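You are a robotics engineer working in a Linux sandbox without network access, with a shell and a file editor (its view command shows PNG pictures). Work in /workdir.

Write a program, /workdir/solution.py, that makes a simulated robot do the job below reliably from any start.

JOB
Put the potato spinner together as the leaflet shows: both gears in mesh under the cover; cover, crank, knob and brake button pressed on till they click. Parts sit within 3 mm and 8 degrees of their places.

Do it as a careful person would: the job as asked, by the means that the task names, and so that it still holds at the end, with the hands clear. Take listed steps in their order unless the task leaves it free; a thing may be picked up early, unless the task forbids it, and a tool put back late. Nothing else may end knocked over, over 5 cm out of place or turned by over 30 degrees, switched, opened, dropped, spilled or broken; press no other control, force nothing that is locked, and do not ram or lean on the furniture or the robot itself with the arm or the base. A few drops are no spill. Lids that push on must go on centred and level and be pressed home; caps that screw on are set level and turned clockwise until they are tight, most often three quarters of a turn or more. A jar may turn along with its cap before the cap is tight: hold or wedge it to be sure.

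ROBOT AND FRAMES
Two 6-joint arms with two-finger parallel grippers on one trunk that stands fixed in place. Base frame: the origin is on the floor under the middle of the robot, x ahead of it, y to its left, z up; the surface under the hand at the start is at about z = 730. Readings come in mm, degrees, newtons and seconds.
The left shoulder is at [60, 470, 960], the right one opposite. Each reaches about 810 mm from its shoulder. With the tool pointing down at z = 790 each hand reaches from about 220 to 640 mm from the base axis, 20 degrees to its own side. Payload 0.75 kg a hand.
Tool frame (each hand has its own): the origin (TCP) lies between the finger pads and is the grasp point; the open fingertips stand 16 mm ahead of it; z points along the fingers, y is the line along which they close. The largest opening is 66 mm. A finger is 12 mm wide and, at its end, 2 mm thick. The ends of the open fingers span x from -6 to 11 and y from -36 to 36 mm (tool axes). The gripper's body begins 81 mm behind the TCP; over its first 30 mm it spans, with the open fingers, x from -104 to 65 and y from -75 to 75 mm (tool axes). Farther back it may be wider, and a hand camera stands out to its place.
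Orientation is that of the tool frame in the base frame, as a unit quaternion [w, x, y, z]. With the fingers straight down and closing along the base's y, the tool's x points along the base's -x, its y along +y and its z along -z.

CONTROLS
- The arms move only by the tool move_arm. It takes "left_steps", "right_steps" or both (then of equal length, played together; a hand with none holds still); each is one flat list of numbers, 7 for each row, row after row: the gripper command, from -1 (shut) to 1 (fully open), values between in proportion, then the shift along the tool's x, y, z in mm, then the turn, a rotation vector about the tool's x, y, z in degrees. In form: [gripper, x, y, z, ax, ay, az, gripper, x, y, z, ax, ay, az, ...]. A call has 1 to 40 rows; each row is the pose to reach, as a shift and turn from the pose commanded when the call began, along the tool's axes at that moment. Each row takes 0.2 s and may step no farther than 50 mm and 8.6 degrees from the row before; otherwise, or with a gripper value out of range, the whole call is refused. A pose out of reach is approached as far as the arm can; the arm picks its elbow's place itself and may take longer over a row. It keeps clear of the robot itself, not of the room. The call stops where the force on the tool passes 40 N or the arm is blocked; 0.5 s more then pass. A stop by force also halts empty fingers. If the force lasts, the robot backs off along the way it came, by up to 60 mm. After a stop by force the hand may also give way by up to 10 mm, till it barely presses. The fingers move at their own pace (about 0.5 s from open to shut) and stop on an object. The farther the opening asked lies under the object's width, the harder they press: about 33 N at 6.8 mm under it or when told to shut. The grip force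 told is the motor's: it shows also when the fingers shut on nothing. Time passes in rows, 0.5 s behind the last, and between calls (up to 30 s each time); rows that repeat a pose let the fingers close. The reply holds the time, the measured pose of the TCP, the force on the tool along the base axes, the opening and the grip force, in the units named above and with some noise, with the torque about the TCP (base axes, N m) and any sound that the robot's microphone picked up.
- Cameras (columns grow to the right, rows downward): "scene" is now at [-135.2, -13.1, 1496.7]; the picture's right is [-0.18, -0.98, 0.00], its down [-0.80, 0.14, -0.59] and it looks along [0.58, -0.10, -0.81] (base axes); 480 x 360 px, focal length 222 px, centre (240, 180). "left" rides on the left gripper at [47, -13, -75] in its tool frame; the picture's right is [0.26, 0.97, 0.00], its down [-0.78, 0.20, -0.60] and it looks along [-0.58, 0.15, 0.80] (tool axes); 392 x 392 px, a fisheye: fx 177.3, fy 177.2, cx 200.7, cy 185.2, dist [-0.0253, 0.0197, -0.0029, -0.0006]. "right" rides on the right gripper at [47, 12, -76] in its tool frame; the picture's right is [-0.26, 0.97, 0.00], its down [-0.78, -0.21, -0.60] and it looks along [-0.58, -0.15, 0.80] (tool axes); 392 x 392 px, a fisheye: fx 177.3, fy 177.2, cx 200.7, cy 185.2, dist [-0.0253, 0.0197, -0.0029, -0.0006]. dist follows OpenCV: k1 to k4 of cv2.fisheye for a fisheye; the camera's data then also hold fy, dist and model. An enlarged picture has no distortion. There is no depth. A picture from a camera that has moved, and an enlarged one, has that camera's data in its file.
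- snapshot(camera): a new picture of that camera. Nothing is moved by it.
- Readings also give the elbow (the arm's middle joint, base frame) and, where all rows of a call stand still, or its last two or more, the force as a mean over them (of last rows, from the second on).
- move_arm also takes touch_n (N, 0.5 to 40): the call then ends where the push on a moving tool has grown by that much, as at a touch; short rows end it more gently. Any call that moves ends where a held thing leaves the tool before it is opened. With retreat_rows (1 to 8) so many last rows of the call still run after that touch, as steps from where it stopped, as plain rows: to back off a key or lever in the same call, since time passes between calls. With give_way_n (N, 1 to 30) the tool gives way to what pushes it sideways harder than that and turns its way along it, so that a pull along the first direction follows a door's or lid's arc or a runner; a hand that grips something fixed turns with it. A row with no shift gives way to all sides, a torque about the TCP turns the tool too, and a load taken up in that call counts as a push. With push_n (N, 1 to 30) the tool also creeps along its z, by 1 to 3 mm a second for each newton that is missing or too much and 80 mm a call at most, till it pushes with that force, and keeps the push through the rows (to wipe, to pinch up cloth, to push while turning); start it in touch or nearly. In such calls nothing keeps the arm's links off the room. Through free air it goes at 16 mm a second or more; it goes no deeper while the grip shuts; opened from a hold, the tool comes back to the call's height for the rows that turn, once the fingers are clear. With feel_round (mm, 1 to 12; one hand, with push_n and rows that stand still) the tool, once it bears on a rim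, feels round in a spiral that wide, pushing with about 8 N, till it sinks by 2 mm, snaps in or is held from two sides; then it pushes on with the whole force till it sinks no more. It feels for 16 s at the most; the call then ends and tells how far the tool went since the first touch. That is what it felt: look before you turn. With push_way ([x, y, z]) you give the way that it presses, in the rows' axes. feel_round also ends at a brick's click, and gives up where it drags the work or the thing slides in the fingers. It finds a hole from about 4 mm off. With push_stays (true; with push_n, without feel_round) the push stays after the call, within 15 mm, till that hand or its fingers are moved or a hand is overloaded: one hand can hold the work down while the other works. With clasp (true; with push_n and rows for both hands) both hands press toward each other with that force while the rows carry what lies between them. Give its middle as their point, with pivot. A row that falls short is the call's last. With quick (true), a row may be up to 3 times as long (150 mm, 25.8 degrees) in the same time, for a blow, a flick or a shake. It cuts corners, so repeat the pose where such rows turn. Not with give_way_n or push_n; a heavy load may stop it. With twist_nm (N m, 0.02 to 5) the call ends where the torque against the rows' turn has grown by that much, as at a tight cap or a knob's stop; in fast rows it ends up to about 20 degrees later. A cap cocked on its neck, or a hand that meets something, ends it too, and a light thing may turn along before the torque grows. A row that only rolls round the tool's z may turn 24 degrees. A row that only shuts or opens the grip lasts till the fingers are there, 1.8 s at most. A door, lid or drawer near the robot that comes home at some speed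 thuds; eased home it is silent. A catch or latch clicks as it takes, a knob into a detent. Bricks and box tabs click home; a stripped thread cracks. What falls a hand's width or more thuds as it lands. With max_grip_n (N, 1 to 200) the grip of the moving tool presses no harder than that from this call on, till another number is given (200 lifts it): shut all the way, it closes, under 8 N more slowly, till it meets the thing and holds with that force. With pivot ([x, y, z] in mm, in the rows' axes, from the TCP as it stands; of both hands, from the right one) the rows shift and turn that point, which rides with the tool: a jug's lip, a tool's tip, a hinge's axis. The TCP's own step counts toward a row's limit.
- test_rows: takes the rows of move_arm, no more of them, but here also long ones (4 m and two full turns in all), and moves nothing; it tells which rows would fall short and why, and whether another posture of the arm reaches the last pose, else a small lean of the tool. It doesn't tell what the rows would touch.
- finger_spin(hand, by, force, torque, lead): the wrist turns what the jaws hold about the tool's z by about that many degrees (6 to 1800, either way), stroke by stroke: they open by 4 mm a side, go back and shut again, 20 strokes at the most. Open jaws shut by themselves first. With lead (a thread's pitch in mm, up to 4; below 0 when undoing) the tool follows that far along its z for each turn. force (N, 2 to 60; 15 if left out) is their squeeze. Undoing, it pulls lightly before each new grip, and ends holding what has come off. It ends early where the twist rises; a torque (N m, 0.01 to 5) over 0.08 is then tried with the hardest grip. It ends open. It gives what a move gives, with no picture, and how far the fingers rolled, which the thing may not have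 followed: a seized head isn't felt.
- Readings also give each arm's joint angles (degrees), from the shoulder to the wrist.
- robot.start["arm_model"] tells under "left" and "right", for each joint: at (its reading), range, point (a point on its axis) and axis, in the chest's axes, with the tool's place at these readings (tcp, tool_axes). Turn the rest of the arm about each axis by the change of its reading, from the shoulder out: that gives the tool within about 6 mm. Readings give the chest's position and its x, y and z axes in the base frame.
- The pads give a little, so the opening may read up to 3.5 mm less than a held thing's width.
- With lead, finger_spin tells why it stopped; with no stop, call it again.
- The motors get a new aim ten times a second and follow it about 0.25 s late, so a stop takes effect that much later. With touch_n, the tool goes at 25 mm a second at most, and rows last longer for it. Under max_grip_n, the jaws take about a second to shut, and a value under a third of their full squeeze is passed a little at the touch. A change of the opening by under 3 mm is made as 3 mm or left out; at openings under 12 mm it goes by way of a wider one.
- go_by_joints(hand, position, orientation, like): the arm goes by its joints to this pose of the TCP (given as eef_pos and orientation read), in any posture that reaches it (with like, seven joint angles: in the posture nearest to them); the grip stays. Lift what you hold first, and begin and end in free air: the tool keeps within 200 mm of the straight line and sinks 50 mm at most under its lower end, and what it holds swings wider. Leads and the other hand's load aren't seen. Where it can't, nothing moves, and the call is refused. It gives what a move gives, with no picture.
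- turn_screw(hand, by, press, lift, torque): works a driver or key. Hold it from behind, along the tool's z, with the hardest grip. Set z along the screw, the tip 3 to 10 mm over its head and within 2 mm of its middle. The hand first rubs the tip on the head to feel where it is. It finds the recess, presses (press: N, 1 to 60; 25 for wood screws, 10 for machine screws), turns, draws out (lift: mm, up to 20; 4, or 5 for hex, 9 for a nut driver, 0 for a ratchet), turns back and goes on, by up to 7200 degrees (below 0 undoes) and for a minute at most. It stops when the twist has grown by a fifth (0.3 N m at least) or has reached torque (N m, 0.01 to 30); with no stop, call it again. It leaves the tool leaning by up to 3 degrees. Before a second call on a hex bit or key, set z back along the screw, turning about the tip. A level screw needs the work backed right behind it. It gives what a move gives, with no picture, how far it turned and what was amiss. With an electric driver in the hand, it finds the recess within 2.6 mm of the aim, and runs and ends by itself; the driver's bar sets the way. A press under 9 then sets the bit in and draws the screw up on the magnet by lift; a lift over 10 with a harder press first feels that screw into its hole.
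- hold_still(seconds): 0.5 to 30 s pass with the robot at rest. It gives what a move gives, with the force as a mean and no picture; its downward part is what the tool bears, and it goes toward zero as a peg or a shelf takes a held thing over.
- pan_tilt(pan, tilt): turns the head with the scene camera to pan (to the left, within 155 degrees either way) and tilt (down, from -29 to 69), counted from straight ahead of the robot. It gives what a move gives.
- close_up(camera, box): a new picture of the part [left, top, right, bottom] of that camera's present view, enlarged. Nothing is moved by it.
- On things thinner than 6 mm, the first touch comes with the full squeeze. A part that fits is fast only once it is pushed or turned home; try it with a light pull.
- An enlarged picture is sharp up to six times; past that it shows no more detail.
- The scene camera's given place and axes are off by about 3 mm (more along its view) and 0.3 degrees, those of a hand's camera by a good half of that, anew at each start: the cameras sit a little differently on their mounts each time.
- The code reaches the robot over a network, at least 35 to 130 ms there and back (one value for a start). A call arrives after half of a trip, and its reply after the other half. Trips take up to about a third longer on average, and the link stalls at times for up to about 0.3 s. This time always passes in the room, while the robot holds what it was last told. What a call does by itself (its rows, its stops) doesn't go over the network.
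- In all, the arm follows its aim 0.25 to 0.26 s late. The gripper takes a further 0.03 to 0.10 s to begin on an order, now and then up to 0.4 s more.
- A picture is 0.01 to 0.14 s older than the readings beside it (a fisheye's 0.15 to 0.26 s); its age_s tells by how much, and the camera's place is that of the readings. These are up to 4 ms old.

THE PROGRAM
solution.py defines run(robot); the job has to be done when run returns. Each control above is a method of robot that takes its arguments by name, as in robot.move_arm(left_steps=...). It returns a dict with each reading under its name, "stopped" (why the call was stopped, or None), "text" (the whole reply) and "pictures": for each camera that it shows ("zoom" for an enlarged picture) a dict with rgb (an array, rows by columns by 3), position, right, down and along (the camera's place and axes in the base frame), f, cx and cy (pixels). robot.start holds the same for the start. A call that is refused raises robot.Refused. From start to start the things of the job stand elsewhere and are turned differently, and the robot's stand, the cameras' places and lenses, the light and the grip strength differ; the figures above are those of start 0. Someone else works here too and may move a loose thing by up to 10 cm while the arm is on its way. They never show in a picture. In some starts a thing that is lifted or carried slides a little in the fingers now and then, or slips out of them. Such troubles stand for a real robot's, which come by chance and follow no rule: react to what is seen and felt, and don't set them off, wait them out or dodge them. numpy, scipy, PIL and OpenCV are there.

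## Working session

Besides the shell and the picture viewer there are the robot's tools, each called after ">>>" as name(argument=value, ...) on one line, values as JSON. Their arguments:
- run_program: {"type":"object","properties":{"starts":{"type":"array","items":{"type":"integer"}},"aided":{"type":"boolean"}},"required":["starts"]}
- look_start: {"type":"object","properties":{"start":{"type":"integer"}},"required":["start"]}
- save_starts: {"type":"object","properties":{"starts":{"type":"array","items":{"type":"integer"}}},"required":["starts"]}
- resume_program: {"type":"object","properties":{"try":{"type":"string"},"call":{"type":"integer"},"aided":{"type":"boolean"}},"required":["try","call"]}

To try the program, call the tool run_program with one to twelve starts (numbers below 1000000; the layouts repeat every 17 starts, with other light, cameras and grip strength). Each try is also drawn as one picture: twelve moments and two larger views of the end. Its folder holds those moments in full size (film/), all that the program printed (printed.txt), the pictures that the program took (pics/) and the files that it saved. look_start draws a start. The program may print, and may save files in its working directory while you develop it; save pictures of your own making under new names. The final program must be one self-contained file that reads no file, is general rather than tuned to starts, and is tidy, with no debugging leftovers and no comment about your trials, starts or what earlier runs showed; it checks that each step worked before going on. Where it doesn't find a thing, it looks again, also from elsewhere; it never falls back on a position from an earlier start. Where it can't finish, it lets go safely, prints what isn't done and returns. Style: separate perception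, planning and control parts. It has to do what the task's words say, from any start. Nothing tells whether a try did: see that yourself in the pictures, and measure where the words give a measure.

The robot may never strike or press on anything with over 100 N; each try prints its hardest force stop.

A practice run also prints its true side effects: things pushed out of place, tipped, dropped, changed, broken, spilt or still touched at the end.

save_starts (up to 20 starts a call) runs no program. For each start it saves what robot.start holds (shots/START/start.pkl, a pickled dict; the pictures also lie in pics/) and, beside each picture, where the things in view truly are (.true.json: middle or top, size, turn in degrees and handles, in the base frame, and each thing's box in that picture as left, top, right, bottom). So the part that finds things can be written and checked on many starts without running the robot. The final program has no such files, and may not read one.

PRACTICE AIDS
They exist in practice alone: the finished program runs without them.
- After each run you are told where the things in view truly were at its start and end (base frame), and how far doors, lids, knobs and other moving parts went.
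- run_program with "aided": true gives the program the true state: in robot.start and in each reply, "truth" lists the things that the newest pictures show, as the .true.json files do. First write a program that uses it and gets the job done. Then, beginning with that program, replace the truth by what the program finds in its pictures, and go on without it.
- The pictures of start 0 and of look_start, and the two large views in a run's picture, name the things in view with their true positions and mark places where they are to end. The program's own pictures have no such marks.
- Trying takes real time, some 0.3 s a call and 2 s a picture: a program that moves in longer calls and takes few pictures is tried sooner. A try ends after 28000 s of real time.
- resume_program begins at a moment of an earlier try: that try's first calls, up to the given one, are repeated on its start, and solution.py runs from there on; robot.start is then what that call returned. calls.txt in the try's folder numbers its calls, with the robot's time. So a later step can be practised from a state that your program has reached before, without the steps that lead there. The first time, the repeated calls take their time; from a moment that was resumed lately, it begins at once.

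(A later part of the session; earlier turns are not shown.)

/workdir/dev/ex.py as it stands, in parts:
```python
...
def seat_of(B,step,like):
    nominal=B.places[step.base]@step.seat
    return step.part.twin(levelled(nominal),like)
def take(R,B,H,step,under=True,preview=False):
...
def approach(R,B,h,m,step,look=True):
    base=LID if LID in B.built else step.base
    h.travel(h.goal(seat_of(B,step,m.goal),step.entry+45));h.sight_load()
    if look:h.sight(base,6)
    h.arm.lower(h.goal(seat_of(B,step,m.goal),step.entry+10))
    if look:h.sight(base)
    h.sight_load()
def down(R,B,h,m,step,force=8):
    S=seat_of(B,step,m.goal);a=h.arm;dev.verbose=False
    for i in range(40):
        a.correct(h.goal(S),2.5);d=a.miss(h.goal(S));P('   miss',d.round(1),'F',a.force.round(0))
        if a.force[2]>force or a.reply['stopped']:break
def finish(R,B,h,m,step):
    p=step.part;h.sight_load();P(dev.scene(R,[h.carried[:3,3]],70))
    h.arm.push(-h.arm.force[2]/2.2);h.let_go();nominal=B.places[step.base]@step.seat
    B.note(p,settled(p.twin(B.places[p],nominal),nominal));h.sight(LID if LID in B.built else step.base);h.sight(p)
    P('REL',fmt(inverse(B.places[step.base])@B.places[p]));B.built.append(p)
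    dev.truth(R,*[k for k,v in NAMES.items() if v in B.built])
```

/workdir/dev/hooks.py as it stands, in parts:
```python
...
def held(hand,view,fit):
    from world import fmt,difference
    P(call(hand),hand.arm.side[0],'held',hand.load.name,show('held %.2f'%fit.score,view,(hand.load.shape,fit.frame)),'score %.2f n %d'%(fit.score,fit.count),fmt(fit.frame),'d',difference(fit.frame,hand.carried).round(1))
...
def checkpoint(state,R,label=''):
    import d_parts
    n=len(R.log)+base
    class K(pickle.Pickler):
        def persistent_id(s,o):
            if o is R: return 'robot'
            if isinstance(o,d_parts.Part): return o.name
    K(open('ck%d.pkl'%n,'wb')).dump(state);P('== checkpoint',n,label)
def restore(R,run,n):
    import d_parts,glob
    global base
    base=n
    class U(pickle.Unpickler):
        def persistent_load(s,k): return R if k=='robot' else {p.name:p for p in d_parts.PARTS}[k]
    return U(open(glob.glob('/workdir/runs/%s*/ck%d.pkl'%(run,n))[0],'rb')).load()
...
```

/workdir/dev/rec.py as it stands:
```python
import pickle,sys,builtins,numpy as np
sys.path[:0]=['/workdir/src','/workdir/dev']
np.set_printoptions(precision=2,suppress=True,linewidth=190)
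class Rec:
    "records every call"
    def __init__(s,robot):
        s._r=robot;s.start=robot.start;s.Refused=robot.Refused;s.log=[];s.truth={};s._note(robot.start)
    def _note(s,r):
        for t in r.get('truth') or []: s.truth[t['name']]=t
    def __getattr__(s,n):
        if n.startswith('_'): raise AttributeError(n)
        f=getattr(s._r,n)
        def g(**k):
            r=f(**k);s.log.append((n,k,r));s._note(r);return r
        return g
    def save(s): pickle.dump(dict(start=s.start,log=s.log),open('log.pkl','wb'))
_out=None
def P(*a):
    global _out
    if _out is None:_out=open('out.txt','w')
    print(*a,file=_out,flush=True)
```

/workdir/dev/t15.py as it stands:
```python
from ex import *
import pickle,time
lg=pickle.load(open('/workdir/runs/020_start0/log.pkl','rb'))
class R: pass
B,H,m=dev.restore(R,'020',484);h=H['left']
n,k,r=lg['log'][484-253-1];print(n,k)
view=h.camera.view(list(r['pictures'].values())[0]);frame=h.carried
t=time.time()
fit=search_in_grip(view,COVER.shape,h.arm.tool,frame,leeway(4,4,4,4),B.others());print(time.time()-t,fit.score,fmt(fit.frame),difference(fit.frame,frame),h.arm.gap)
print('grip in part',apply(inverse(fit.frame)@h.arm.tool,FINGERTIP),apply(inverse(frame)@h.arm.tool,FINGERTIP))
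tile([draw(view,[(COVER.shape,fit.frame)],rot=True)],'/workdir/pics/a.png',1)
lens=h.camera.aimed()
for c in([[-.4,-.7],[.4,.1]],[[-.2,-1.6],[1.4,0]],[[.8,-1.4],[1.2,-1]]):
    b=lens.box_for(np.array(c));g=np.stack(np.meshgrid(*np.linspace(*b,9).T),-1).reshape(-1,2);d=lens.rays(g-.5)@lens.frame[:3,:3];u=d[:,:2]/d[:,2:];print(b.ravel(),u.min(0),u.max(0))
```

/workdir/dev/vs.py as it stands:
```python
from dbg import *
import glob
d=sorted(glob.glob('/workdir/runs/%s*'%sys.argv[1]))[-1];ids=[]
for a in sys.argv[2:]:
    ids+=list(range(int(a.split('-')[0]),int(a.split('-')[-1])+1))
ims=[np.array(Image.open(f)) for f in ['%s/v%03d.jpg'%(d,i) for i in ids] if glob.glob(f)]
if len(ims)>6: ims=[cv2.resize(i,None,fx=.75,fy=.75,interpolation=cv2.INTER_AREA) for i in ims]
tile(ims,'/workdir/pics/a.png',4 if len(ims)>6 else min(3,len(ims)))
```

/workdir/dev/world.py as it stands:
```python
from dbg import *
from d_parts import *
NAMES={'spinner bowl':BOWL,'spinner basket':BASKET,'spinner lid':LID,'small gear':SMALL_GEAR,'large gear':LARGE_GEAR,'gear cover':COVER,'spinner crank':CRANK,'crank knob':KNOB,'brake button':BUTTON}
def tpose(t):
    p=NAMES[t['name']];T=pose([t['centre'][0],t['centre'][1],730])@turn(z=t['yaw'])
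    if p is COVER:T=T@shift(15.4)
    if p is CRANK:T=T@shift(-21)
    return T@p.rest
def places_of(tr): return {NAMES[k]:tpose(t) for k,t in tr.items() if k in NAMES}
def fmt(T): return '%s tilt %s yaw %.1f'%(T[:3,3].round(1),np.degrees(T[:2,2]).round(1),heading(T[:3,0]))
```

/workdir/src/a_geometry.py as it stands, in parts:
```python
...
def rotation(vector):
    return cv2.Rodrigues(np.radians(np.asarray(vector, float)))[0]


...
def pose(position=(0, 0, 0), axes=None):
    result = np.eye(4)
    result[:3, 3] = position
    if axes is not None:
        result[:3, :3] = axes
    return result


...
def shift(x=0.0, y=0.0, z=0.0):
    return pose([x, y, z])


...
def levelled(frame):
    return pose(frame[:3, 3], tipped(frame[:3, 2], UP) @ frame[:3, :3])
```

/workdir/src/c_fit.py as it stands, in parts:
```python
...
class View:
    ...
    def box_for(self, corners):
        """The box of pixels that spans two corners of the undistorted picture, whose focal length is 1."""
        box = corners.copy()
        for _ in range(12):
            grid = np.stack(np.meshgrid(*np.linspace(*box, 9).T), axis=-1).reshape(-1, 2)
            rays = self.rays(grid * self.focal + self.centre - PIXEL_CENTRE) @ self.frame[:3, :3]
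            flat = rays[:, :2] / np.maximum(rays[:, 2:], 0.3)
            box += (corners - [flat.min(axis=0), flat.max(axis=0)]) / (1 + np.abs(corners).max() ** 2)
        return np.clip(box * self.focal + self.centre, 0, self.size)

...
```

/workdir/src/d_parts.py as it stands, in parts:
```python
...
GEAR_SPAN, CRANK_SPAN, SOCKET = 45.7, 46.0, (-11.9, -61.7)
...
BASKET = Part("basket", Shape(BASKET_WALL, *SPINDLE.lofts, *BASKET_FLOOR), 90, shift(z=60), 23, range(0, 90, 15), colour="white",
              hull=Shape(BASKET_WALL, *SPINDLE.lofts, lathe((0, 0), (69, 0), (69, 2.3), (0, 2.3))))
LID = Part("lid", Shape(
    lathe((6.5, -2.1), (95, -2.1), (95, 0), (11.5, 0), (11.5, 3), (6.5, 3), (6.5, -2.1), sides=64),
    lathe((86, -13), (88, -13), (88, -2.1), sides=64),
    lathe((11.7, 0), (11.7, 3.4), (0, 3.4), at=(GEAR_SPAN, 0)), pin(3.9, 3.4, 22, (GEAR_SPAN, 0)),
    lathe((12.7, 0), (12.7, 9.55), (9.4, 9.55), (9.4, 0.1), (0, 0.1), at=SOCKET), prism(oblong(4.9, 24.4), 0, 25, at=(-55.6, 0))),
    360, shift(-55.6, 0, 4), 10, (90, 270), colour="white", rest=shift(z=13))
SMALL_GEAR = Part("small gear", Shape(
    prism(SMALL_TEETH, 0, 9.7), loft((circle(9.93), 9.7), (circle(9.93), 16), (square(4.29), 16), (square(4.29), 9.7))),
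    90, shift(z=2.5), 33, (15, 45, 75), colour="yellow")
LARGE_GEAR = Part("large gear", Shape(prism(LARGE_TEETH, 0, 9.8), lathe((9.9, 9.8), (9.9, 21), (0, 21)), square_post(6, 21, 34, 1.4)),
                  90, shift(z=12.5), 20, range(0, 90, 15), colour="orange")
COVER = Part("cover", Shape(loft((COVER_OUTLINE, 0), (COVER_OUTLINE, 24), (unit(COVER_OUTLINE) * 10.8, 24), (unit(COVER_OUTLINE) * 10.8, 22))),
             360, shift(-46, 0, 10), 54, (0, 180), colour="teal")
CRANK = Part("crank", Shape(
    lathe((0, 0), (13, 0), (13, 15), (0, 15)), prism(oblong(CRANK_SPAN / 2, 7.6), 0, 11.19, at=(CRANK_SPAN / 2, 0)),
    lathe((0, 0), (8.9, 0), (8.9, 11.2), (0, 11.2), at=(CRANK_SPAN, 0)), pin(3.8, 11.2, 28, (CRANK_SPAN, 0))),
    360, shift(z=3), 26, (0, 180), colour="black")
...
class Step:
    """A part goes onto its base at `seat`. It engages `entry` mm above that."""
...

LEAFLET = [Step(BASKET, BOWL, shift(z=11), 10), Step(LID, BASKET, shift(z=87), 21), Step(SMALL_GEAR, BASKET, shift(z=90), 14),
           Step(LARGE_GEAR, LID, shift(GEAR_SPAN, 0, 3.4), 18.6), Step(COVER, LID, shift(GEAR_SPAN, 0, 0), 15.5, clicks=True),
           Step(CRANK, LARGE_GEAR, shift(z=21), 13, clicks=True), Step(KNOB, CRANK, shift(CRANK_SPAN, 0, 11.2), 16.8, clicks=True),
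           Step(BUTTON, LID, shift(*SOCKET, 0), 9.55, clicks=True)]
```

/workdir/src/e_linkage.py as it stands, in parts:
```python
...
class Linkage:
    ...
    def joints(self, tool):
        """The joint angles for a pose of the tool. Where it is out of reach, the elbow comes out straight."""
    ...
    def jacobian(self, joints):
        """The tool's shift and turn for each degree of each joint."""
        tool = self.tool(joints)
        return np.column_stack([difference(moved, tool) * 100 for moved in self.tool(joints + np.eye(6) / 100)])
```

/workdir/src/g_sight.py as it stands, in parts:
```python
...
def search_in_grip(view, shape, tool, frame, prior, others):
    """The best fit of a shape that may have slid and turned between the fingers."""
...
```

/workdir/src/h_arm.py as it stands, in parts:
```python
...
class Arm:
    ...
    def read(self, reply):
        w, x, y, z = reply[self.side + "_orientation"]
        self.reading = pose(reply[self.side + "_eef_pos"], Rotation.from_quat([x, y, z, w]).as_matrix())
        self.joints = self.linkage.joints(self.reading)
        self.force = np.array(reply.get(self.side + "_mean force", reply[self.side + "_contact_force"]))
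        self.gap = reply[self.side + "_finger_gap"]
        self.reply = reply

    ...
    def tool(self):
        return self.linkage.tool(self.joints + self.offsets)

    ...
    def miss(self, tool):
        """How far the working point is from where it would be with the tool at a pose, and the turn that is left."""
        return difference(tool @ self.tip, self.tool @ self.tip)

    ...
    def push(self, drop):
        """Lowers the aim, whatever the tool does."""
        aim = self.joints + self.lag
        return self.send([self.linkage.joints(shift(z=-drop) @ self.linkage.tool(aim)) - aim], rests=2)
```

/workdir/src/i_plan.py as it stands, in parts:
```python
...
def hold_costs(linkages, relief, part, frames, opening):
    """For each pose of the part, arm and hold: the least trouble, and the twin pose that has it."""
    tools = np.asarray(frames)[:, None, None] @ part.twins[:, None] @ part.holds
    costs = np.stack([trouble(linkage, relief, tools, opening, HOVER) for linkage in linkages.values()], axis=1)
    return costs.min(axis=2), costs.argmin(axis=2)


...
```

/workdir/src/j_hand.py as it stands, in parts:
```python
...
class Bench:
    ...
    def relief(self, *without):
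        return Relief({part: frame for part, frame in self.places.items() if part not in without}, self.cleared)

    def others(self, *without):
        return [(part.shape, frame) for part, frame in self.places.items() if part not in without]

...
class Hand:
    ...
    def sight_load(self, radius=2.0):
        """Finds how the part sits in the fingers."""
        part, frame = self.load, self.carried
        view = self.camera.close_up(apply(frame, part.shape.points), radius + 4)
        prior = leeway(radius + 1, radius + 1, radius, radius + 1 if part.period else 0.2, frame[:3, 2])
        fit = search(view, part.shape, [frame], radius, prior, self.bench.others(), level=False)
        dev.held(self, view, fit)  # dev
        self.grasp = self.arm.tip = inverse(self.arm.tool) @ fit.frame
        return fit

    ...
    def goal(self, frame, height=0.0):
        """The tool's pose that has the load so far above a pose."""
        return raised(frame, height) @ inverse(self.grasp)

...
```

View /workdir/pics/a.png

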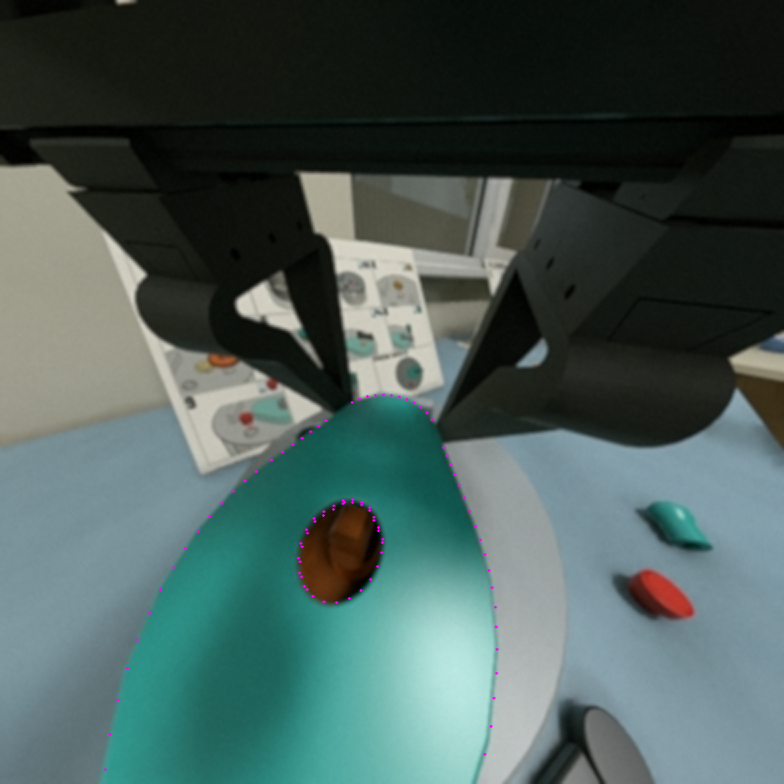

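```bash
cd /workdir && python - <<'E'
s=open('src/c_fit.py').read()
s=s.replace("for _ in range(12):\n            grid","for _ in range(30):\n            grid").replace("/ (1 + np.abs(corners).max() ** 2)","/ (1 + np.sum(np.abs(corners).max(axis=0) ** 2))")
open('src/c_fit.py','w').write(s)
s=open('src/j_hand.py').read()
s=s.replace('''        dev.held(self, view, fit)  # dev
''','''        if fit.score < 0.7:
            wide = search_in_grip(view, part.shape, self.arm.tool, frame, prior / 4, self.bench.others())
            fit = wide if wide.score > fit.score + 0.04 else fit
        dev.held(self, view, fit)  # dev
''')
open('src/j_hand.py','w').write(s)
s=open('src/d_parts.py').read()
s=s.replace("90, shift(z=2.5), 33","90, shift(z=1), 33").replace("90, shift(z=12.5), 20","90, shift(z=11.5), 20").replace("360, shift(-46, 0, 10), 54","360, shift(-43, 0, 5), 56")
s=s.replace("Step(LID, BASKET, shift(z=87), 21), Step(SMALL_GEAR, BASKET, shift(z=90), 14)","Step(LID, BASKET, shift(z=87.3), 21), Step(SMALL_GEAR, BASKET, shift(z=91), 13)").replace("shift(GEAR_SPAN, 0, 3.4), 18.6","shift(GEAR_SPAN, 0, 3.8), 18.2")
open('src/d_parts.py','w').write(s)
E
python dev/t15.py | tail -3
cat >> dev/ex.py <<'E'
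def press(R,B,h,m,step,most=33):
    S=seat_of(B,step,m.goal);a=h.arm
    for i in range(16):
        ok=a.push(2.0);d=a.miss(h.goal(S));P('   press',d.round(1),'F',a.force.round(0),'gap',a.gap,a.reply.get('heard'))
        if not ok or a.force[2]>most or a.reply.get('heard'):break
E
cat > solution.py <<'E'
import sys; sys.path.insert(0,'/workdir/dev')
from ex import *
def run(robot):
    R=Rec(robot);B,H=dev.restore(R,'020',389)
    try:
        for step in LEAFLET[4:6]:
            h,m=take(R,B,H,step,under=step.part is CRANK,preview=True)
            approach(R,B,h,m,step,look=step.part is not COVER)
            dev.checkpoint((B,H,m),R)
            down(R,B,h,m,step);h.sight_load();press(R,B,h,m,step);finish(R,B,h,m,step)
            dev.checkpoint((B,H),R)
    finally: R.save()
E
```

```text
[141.48  81.62 259.92 202.15] [-0.4 -0.7] [0.4 0.1]
[174.82  35.53 331.73 184.97] [-0.2 -1.6] [ 1.4 -0. ]
[392. 392.   0.   0.] [  -6.32 -133.13] [137.44   6.88]
```

>>> resume_program(try="020_start0", call=389, aided=true)

```text
start 0: the program crashed; ended at 694 s after 121 calls; force stops 0; side effects: none; picture: runs/021_start0/film.png
truly, at the start (base frame, mm): spinner bowl middle [490.0, 43.0, 777.0], turned -91.0 degrees; spinner basket middle [523.0, 249.0, 782.0], turned 83.0 degrees; spinner lid middle [472.0, -266.0, 749.0], turned -7.0 degrees; small gear middle [261.0, -9.0, 738.0], turned 25.0 degrees; large gear middle [300.0, 86.0, 747.0], turned -168.0 degrees; gear cover middle [292.0, 229.0, 742.0], turned 146.0 degrees; spinner crank middle [327.0, -10.0, 744.0], turned 74.0 degrees; crank knob middle [297.0, -224.0, 743.0], turned 121.0 degrees; brake button middle [309.0, -133.0, 742.0], turned -158.0 degrees; yellow silk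 gerbera middle [335.0, -512.0, 759.0], turned 106.0 degrees
truly, at the end (base frame, mm): spinner bowl middle [464.0, 0.0, 777.0], turned -7.0 degrees; spinner basket middle [463.0, 1.0, 793.0], turned -52.0 degrees; spinner lid middle [462.0, 1.0, 835.0], turned 126.0 degrees; large gear middle [435.0, 37.0, 849.0], turned 126.0 degrees; gear cover middle [444.0, 26.0, 842.0], turned 128.0 degrees; spinner crank middle [327.0, -10.0, 744.0], turned 74.0 degrees; crank knob middle [297.0, -224.0, 743.0], turned 121.0 degrees; brake button middle [309.0, -133.0, 742.0], turned -158.0 degrees; spinner leaflet middle [730.0, -78.0, 863.0], turned -94.0 degrees; yellow silk gerbera middle [335.0, -512.0, 759.0], turned 106.0 degrees; yellow silk gerbera middle [445.0, -512.0, 759.0], turned 106.0 degrees; wooden flower rest middle [390.0, -542.0, 746.0], turned -90.0 degrees; yellow silk gerbera middle [280.0, -572.0, 759.0], turned -74.0 degrees; yellow silk gerbera middle [390.0, -572.0, 759.0], turned -74.0 degrees; yellow silk gerbera middle [500.0, -572.0, 759.0], turned -74.0 degrees; marble foot middle [400.0, -785.0, 745.0], turned 0.0 degrees
Traceback (most recent call last):
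  File "solution.py", line 7, in run
    h,m=take(R,B,H,step,under=step.part is CRANK,preview=True)
        ~~~~^^^^^^^^^^^^^^^^^^^^^^^^^^^^^^^^^^^^^^^^^^^^^^^^^^
  File "/workdir/dev/ex.py", line 11, in take
    m=next_move(L,rel,p,B.places[p],[levelled(B.places[step.base]@step.seat)],free_stops(L,rel,p));P('MOVE',p.name,m.side,m.final,'%.1f'%m.cost,fmt(m.source@m.hold),'>',fmt(m.goal@m.hold))
                                                                                                                   ^^^^^^
AttributeError: 'NoneType' object has no attribute 'side'
```

```bash
cd /workdir && cut -c1-200 runs/021_start0/out.txt; python dev/vs.py 021 1-14
```

```text
MOVE cover left False 3.8 [318.2 210.3 751. ] tilt [ 0. -0.] yaw 147.2 > [281.9 127.5 751. ] tilt [-0. -0.] yaw 15.0
391 l sight cover v1 score 0.78 n 249 [279.1 234.1 728.8] tilt [0.7 0.5] yaw 146.8 d [-1.7 -0.3 -1.2 -0.5  0.7 -0.4]
      -> [279.2 234.  728.9] tilt [0.7 0.5] yaw 146.8 err [ 1.5  0.3 -0.8 -2.5  1.6 -0.3  0.  -0.  -0.5  0.  -0.  -0. ]
399 l sight cover v2 score 0.74 n 291 [279.5 234.3 728.7] tilt [0.6 0.8] yaw 146.8 d [ 0.3  0.2 -0.2 -0.2 -0.  -0. ]
      -> [279.2 234.5 728.9] tilt [0.6 0.7] yaw 146.8 err [ 1.5  0.3 -0.7 -2.5  1.6 -0.4  0.  -0.1 -0.8 -0.  -0.  -0. ]
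down [ 0.25 -0.22  2.4  -0.33 -0.46  0.32] [-4.2  4.2  2.7]
gap 53.6
413 l held cover v3 score 0.64 n 233 [280.5 234.9 747.8] tilt [0.  2.4] yaw 147.2 d [ 1.  -0.5 -2.5 -1.5 -0.6  0.4]
416 l held cover v4 score 0.63 n 235 [326.6 140.5 767.1] tilt [0.1 2.5] yaw 14.8 d [-1.4 -0.9 -1.1 -2.   0.8 -0.8]
[325.3 138.5 726.7] tilt [-0.   0.1] yaw 14.7
MOVE cover left True 1.1 [286.  128.2 752.6] tilt [-19.  -5.] yaw 14.7 > [463.8   6.2 849.6] tilt [ 12.2 -15.3] yaw 128.5
431 l sight lid v5 score 0.64 n 717 [467.    2.5 827. ] tilt [0.3 0.6] yaw 128.2 d [ 0.   0.2 -0.2  0.1  0.  -0.3]
      -> [467.    2.4 827.1] tilt [0.3 0.5] yaw 128.1 err [ 1.4  0.3 -0.6 -2.4  1.5 -0.4 -0.1 -0.1 -0.8 -0.   0.  -0. ]
434 l sight cover v6 score 0.80 n 139 [326.8 138.1 728.9] tilt [-0.2  0.2] yaw 16.0 d [ 1.5 -0.5 -1.1 -0.2 -0.2  1.2]
      -> [326.7 138.1 729. ] tilt [-0.2  0.2] yaw 16.0 err [ 1.4  0.3 -0.6 -2.4  1.5 -0.4 -0.1 -0.1 -0.9 -0.  -0.  -0. ]
442 l sight cover v7 score 0.74 n 202 [325.6 139.  728.8] tilt [-0.2  0.1] yaw 15.2 d [-1.1  0.9 -0.2  0.1  0.  -0.7]
      -> [325.3 139.3 728.9] tilt [-0.2  0.1] yaw 15.3 err [ 1.4  0.3 -0.5 -2.4  1.5 -0.4 -0.1 -0.1 -1.  -0.  -0.  -0. ]
down [ 0.44 -0.4   2.39 -0.07 -0.1  -0.24] [-4.4  4.4  2. ]
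gap 53.3
457 l held cover v8 score 0.63 n 213 [325.8 137.4 748.5] tilt [1.5 1. ] yaw 13.7 d [-0.2 -0.5 -2.1 -0.6  1.8 -1.3]
460 l held cover v9 score 0.70 n 213 [435.1  41.1 897.4] tilt [-0.2  1. ] yaw 128.4 d [-2.8  4.5 -0.7 -0.4  0.1  0.7]
466 l held cover v10 score 0.72 n 214 [437.3  37.7 850.4] tilt [ 0.5 -0.8] yaw 128.9 d [-1.2 -0.1  0.4  0.8  0.3  0.3]
== checkpoint 466 
   miss [  2.8   0.8 -18.7  -0.5  -0.6  -0.3] F [ 5. -8.  1.]
   miss [ -0.    0.6 -17.1  -0.2  -0.2  -0.1] F [ 4. -5.  1.]
   miss [  0.2  -0.5 -13.6  -0.3  -0.1  -0.3] F [ 4. -7.  0.]
   miss [ -0.3  -0.2 -13.6  -0.2  -0.1  -0.2] F [ 2. -4.  0.]
   miss [ -1.    0.4 -13.2   0.1   0.2  -0.2] F [ 4. -5.  2.]
   miss [-0.4 -0.9 -9.  -0.1  0.  -0.2] F [ 4. -5.  1.]
   miss [-0.8 -0.4 -8.9 -0.   0.2 -0.3] F [ 4. -3.  1.]
   miss [-0.8  0.2 -7.5  0.2  0.4 -0.3] F [ 4. -2.  2.]
   miss [-1.3  0.7 -7.4  0.3  0.5 -0.3] F [ 2. -2.  2.]
   miss [ 0.5 -0.7 -4.3 -0.1  0.  -0.4] F [-4.  6.  0.]
   miss [ 1.  -0.3 -1.8 -0.2 -0.1 -0.3] F [-3.  4.  2.]
   miss [-0.8  1.4  0.5  0.2  0.4 -0.2] F [ 3. -5.  5.]
   miss [-1.1  1.8  1.1  0.5  0.5 -0.2] F [ 5. -6.  8.]
   miss [-1.1  1.9  1.2  0.6  0.6 -0.3] F [ 5. -6.  9.]
481 l held cover v11 score 0.83 n 172 [438.9  37.9 828.4] tilt [ 0.4 -0.6] yaw 128.7 d [-1.   1.4  2.8  1.2  1.   0.3]
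   press [-0.1  0.5 -1.4 -0.5 -0.3 -0.6] F [ 3. -5. 10.] gap 53.6 None
   press [-0.3  0.6 -1.3 -0.4 -0.3 -0.6] F [ 3. -4. 11.] gap 53.6 None
   press [-0.3  0.7 -1.2 -0.3 -0.2 -0.6] F [ 1. -3. 12.] gap 53.6 None
   press [-0.7  0.7 -1.2 -0.1 -0.3 -0.5] F [ 1. -1. 13.] gap 53.6 None
   press [-0.9  0.9 -1.1 -0.  -0.  -0.5] F [-0. -1. 14.] gap 53.3 None
   press [-1.   1.  -1.1 -0.  -0.  -0.5] F [-1.  1. 16.] gap 53.3 None
   press [-1.1  1.3 -0.9  0.1 -0.1 -0.5] F [-3.  2. 16.] gap 53.3 None
   press [-1.4  1.7 -0.5  0.4  0.2 -0.5] F [-3.  1. 18.] gap 53.3 None
   press [-1.6  1.9 -0.3  0.4  0.3 -0.5] F [-6.  5. 18.] gap 52.9 None
   press [-2.5  2.9  0.6  0.7  0.6 -0.5] F [-3.  3. 18.] gap 52.2 None
   press [-3.1  4.   1.3  1.   0.8 -0.5] F [-5.  4. 18.] gap 51.5 None
   press [-3.6  4.5  1.7  1.2  0.8 -0.5] F [-7.  7. 19.] gap 51.1 None
   press [-4.3  5.5  2.7  1.3  1.  -0.6] F [-6.  5. 19.] gap 50.8 None
   press [-4.9  6.3  3.5  1.5  1.3 -0.6] F [-6.  7. 19.] gap 50.0 None
   press [-5.4  6.8  3.8  1.5  1.3 -0.5] F [-4.  4. 21.] gap 49.7 None
   press [-5.7  6.8  4.1  1.7  1.4 -0.5] F [-7.  8. 22.] gap 49.7 None
498 l held cover v12 score 0.83 n 162 [439.4  37.2 828.7] tilt [ 0.4 -0.5] yaw 128.9 d [-5.1  5.6  5.9  2.2  1.8  0.2]
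v13
509 l sight lid v14 score 0.52 n 170 [460.8   4.7 827.1] tilt [-0.6  1.1] yaw 126.6 d [-6.2  2.3  0.  -0.6 -0.9 -1.6]
      -> [460.9   4.9 827.2] tilt [-0.6  1.1] yaw 126.5 err [ 1.5  0.2 -0.5 -2.5  1.6 -0.3 -0.1 -0.1 -0.7 -0.   0.  -0. ]
510 l sight cover v15 score 0.63 n 205 [435.8  38.5 829. ] tilt [-0.4 -0.8] yaw 128.9 d [-3.2  1.   2.1  1.3 -0.7 -0.1]
      -> [435.7  38.4 828.9] tilt [-0.4 -0.7] yaw 129.0 err [ 1.5  0.3 -0.6 -2.5  1.5 -0.5 -0.  -0.1 -0.8 -0.  -0.  -0. ]
REL [41.9  0.3  2.6] tilt [-1.6  0.9] yaw 2.5
   truth spinner bowl [464.0, 0.0, 777.0] yaw -7.0 tilt 0 [730.0, 824.0]
   truth spinner basket [463.0, 1.0, 793.0] yaw -52.0 tilt 1 [740.0, 846.0]
   truth spinner lid [462.0, 1.0, 835.0] yaw 126.0 tilt 0 [816.0, 854.0]
   truth small gear [465.0, 0.0, 840.0] yaw 126.0 tilt 0 [832.0, 848.0]
   truth large gear [435.0, 37.0, 849.0] yaw 126.0 tilt 0 [832.0, 866.0]
   truth gear cover [444.0, 26.0, 842.0] yaw 128.0 tilt 0 [830.0, 854.0]
== checkpoint 510 
```

View /workdir/pics/a.png

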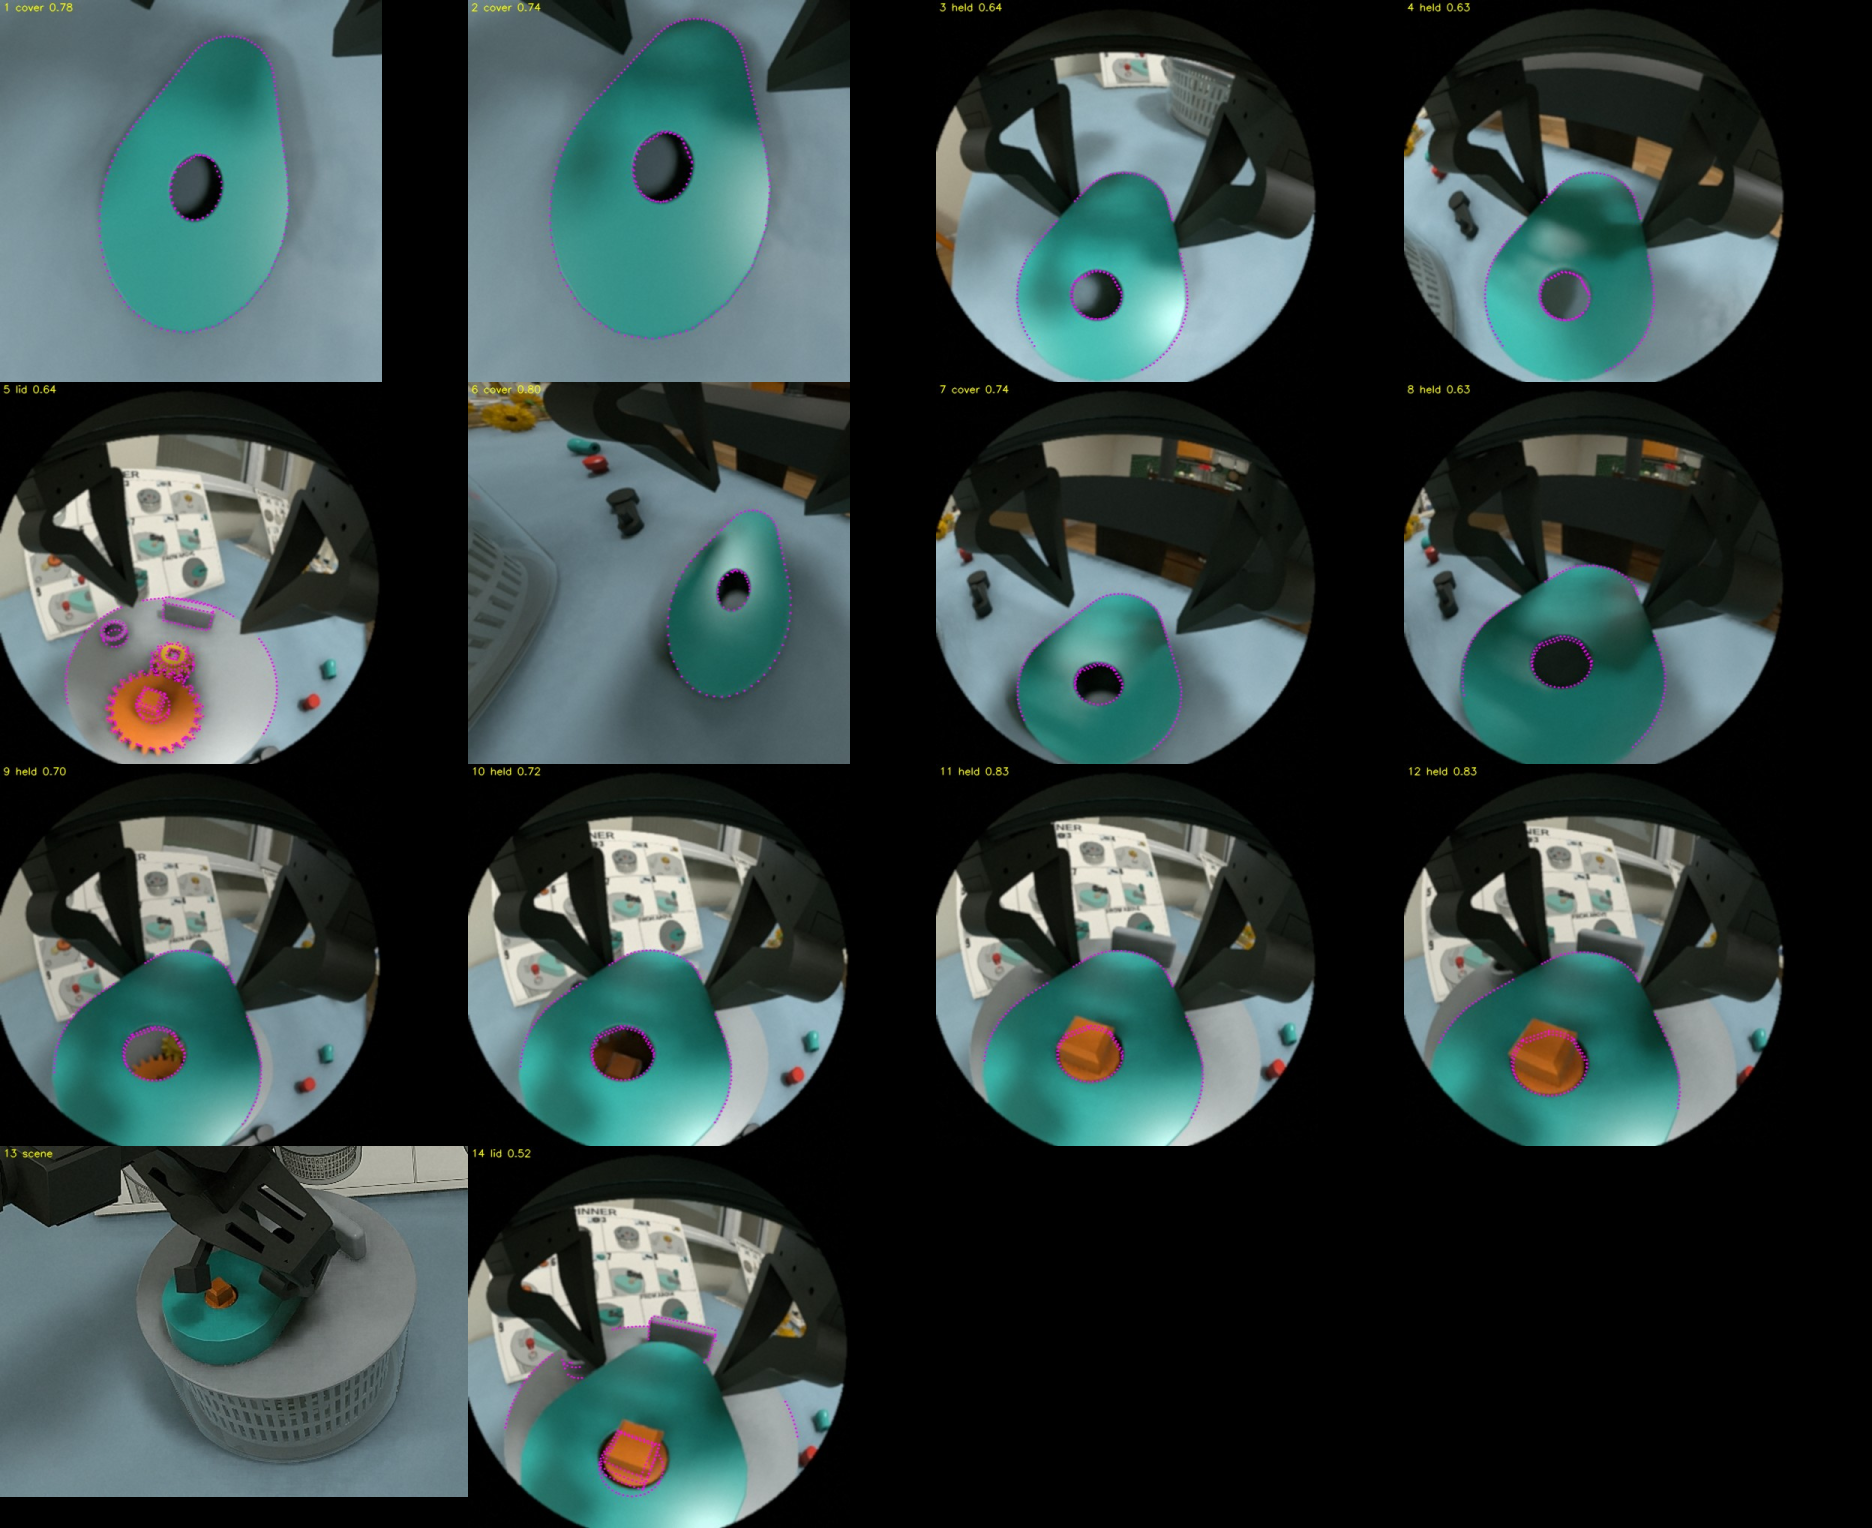

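```bash
cd /workdir && cat > dev/t16.py <<'E'
from ex import *
import pickle
lg=pickle.load(open('/workdir/runs/021_start0/log.pkl','rb'))
class R: pass
B,H,m=dev.restore(R,'021',466);a=H['left'].arm
class Fake:
    def move_arm(s,**k): return s.r
a.robot=Fake();a.robot.log=[]
rows=[]
for i,(n,k,r) in enumerate(lg['log']):
    c=i+390
    if c<=466 or n!='move_arm' or c>500: continue
    aim=a.joints+a.lag;st=np.array(k['left_steps'][-6:])
    new=a.linkage.joints(a.linkage.tool(aim)@pose(st[:3],rotation(st[3:])))
    a.read(r);a.lag=new-a.joints
    J=a.linkage.jacobian(a.joints);J[:3]*=180/np.pi/1000
    tau=J.T@np.r_[a.force,r['left_wrist_torque']]
    print(c,a.lag.round(2),tau.round(2),a.force.round(0),r['left_wrist_torque'])
    rows.append(np.r_[a.lag,tau])
rows=np.array(rows)
for j in range(6):print(j,np.polyfit(rows[:,j],rows[:,6+j],1))
print(a.joints)
print(r['text'])
E
python dev/t16.py
```

```text
467 [ 0.33 -1.23  2.39 -0.22 -1.57  0.23] [-0.41 -1.2  -2.42 -0.12 -1.64 -0.06] [ 5. -8.  1.] [0.11, 0.09, 0.07]
468 [ 0.34 -1.19  2.5  -0.28 -1.54  0.22] [-0.22 -0.96 -1.72 -0.06 -1.11 -0.03] [ 4. -5.  1.] [0.09, 0.07, 0.04]
469 [ 0.35 -1.07  2.08 -0.43 -1.29  0.4 ] [-0.78 -0.76 -1.9  -0.23 -1.35 -0.06] [ 4. -7.  0.] [0.08, 0.07, 0.07]
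470 [ 0.3  -0.86  2.16 -0.31 -1.43  0.2 ] [-0.53 -0.49 -1.18 -0.21 -0.81 -0.11] [ 2. -4.  0.] [0.06, 0.08, 0.11]
471 [ 0.28 -0.61  2.08 -0.33 -1.22  0.13] [-0.04 -1.47 -2.02  0.01 -1.15 -0.04] [ 4. -5.  2.] [0.11, 0.06, 0.05]
472 [-0.11 -0.69  1.92 -0.33 -1.24  0.08] [ 0.02 -0.94 -1.84  0.08 -1.2   0.07] [ 4. -5.  1.] [0.11, 0.06, -0.06]
473 [-0.12 -0.44  1.9  -0.45 -1.26  0.22] [ 0.65 -1.2  -1.58  0.22 -0.84  0.07] [ 4. -3.  1.] [0.11, 0.11, -0.08]
474 [-0.12 -0.28  1.79 -0.44 -1.05  0.21] [ 0.81 -1.48 -1.61  0.27 -0.77  0.06] [ 4. -2.  2.] [0.1, 0.07, -0.06]
475 [-0.17 -0.19  2.09 -0.37 -1.26  0.16] [-0.07 -1.5  -1.4   0.02 -0.58  0.07] [ 2. -2.  2.] [0.07, 0.09, -0.08]
476 [-0.15 -0.28  2.19 -0.43 -1.77  0.32] [ 0.61  0.4   1.68  0.13  1.25 -0.06] [-4.  6.  0.] [-0.1, -0.1, 0.06]
477 [-0.1  -0.27  2.16 -0.38 -1.88  0.24] [ 0.27 -0.84  0.57 -0.    0.9  -0.09] [-3.  4.  2.] [0.07, 0.1, 0.09]
478 [ 0.3  -0.21  2.05 -0.54 -1.23  0.28] [-0.36 -3.74 -3.21 -0.12 -1.2  -0.05] [ 3. -5.  5.] [0.19, 0.21, 0.05]
479 [ 0.28 -0.1   2.22 -0.39 -1.2   0.2 ] [-0.39 -5.43 -4.57 -0.1  -1.7  -0.01] [ 5. -6.  8.] [0.21, 0.24, 0.0]
480 [ 0.33 -0.01  2.48 -0.43 -1.18  0.41] [ 0.14 -6.21 -4.96  0.01 -1.74 -0.1 ] [ 5. -6.  9.] [0.22, 0.21, 0.11]
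482 [ 0.34  0.22  2.42 -0.49 -1.24  0.45] [-0.2  -6.29 -4.63 -0.03 -1.41 -0.07] [ 3. -5. 10.] [0.26, 0.2, 0.09]
483 [ 0.32  0.45  2.34 -0.4  -1.24  0.39] [-0.13 -6.89 -4.77 -0.03 -1.27 -0.09] [ 3. -4. 11.] [0.3, 0.24, 0.11]
484 [ 0.34  0.66  2.31 -0.47 -1.32  0.44] [-0.45 -7.47 -4.76 -0.12 -1.03 -0.09] [ 1. -3. 12.] [0.3, 0.26, 0.1]
485 [ 0.24  0.88  2.29 -0.15 -1.4   0.14] [-0.13 -7.82 -4.6  -0.01 -0.75 -0.05] [ 1. -1. 13.] [0.34, 0.27, 0.07]
486 [ 0.27  1.13  2.16 -0.25 -1.33  0.11] [-0.35 -8.52 -4.82 -0.16 -0.7  -0.12] [-0. -1. 14.] [0.25, 0.29, 0.11]
487 [ 0.26  1.26  2.31 -0.25 -1.61  0.1 ] [-0.17 -9.31 -4.98 -0.08 -0.51 -0.12] [-1.  1. 16.] [0.31, 0.3, 0.12]
488 [ 0.24  1.4   2.41 -0.13 -1.79  0.12] [-0.48 -9.52 -4.74 -0.14 -0.21 -0.09] [-3.  2. 16.] [0.35, 0.31, 0.1]
489 [ 0.26  1.72  2.08 -0.16 -1.41  0.11] [ -0.61 -10.23  -5.2   -0.14  -0.35  -0.05] [-3.  1. 18.] [0.36, 0.31, 0.06]
490 [ 0.28  1.9   2.09 -0.23 -1.5   0.16] [-0.66 -9.86 -3.99 -0.21  0.53 -0.09] [-6.  5. 18.] [0.32, 0.34, 0.08]
491 [ 0.29  2.    2.11 -0.26 -1.24  0.14] [ -0.45 -10.42  -5.03  -0.09  -0.17  -0.04] [-3.  3. 18.] [0.32, 0.29, 0.04]
492 [ 0.29  2.15  2.03 -0.17 -0.91  0.1 ] [ -0.49 -10.29  -4.61  -0.15   0.06  -0.08] [-5.  4. 18.] [0.22, 0.24, 0.07]
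493 [ 0.26  2.28  2.07 -0.07 -0.92 -0.03] [ -0.41 -10.38  -3.97  -0.09   0.69  -0.06] [-7.  7. 19.] [0.34, 0.28, 0.07]
494 [ 0.32  2.27  2.29 -0.23 -0.92  0.21] [ -0.7  -10.62  -4.42  -0.18   0.4   -0.08] [-6.  5. 19.] [0.35, 0.31, 0.09]
495 [ 0.34  2.44  2.17 -0.29 -0.61  0.25] [ -0.33 -10.71  -4.21  -0.07   0.58  -0.09] [-6.  7. 19.] [0.35, 0.27, 0.11]
496 [ 0.34  2.46  2.48 -0.27 -0.91  0.18] [ -0.27 -11.94  -5.47  -0.12  -0.02  -0.07] [-4.  4. 21.] [0.31, 0.38, 0.05]
497 [ 0.29  2.68  2.37 -0.17 -0.88  0.09] [ -0.37 -12.29  -4.79  -0.13   0.67  -0.05] [-7.  8. 22.] [0.31, 0.36, 0.03]
0 [-1.68  0.14]
1 [-3.24 -3.95]
2 [-3.85  5.08]
3 [-0.41 -0.19]
4 [ 0.16 -0.31]
5 [-0.09 -0.03]
[-50.08  48.58  57.73   1.26  50.04   3.55]
taken
```

```bash
cd /workdir && cat > dev/t17.py <<'E'
from ex import *
class R: pass
B,H=dev.restore(R,'021',510);L={s:h.arm.linkage for s,h in H.items()};step=LEAFLET[5];p=CRANK
for q,T in B.places.items():print(q.name,fmt(T))
rel=B.relief(p);g=levelled(B.places[step.base]@step.seat)
np.set_printoptions(precision=1)
print(hold_costs(L,rel,p,[B.places[p]],p.opening)[0]);print(hold_costs(L,rel,p,[g],p.width+12)[0]);print(hold_costs(L,None,p,[g],p.width+12)[0])
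E
python dev/t17.py
```

```text
crank [325.2 -31.9 730. ] tilt [0. 0.] yaw 73.7
knob [ 289.6 -210.3  740.9] tilt [ 29.  -49.1] yaw 120.6
brake button [ 312. -135.  730.] tilt [0. 0.] yaw -158.0
bowl [461.5   3.5 728.7] tilt [-0.3  1.1] yaw 125.3
basket [461.5   3.7 740. ] tilt [-0.3  1.1] yaw 125.3
lid [460.9   4.9 827.2] tilt [-0.6  1.1] yaw 126.5
small gear [458.9   5.9 832.5] tilt [-0.2  0.8] yaw 125.8
large gear [433.1  41.3 830.9] tilt [-1.   0.5] yaw 125.1
cover [435.7  38.4 828.9] tilt [-0.4 -0.7] yaw 129.0
[[[inf inf inf inf inf inf inf inf inf inf inf inf inf inf inf inf inf inf]
  [inf inf inf inf inf inf inf inf inf inf inf inf inf inf inf inf inf inf]]]
[[[inf inf inf inf inf inf inf inf inf inf inf inf inf inf 0.2 0.5 1.5 inf]
  [inf inf inf inf inf inf inf inf inf inf inf inf inf inf inf inf inf inf]]]
[[[inf inf inf inf inf inf inf inf inf inf inf inf inf inf 0.2 0.5 1.5 inf]
  [inf inf inf inf inf inf inf inf inf inf inf inf inf inf inf inf inf inf]]]
```

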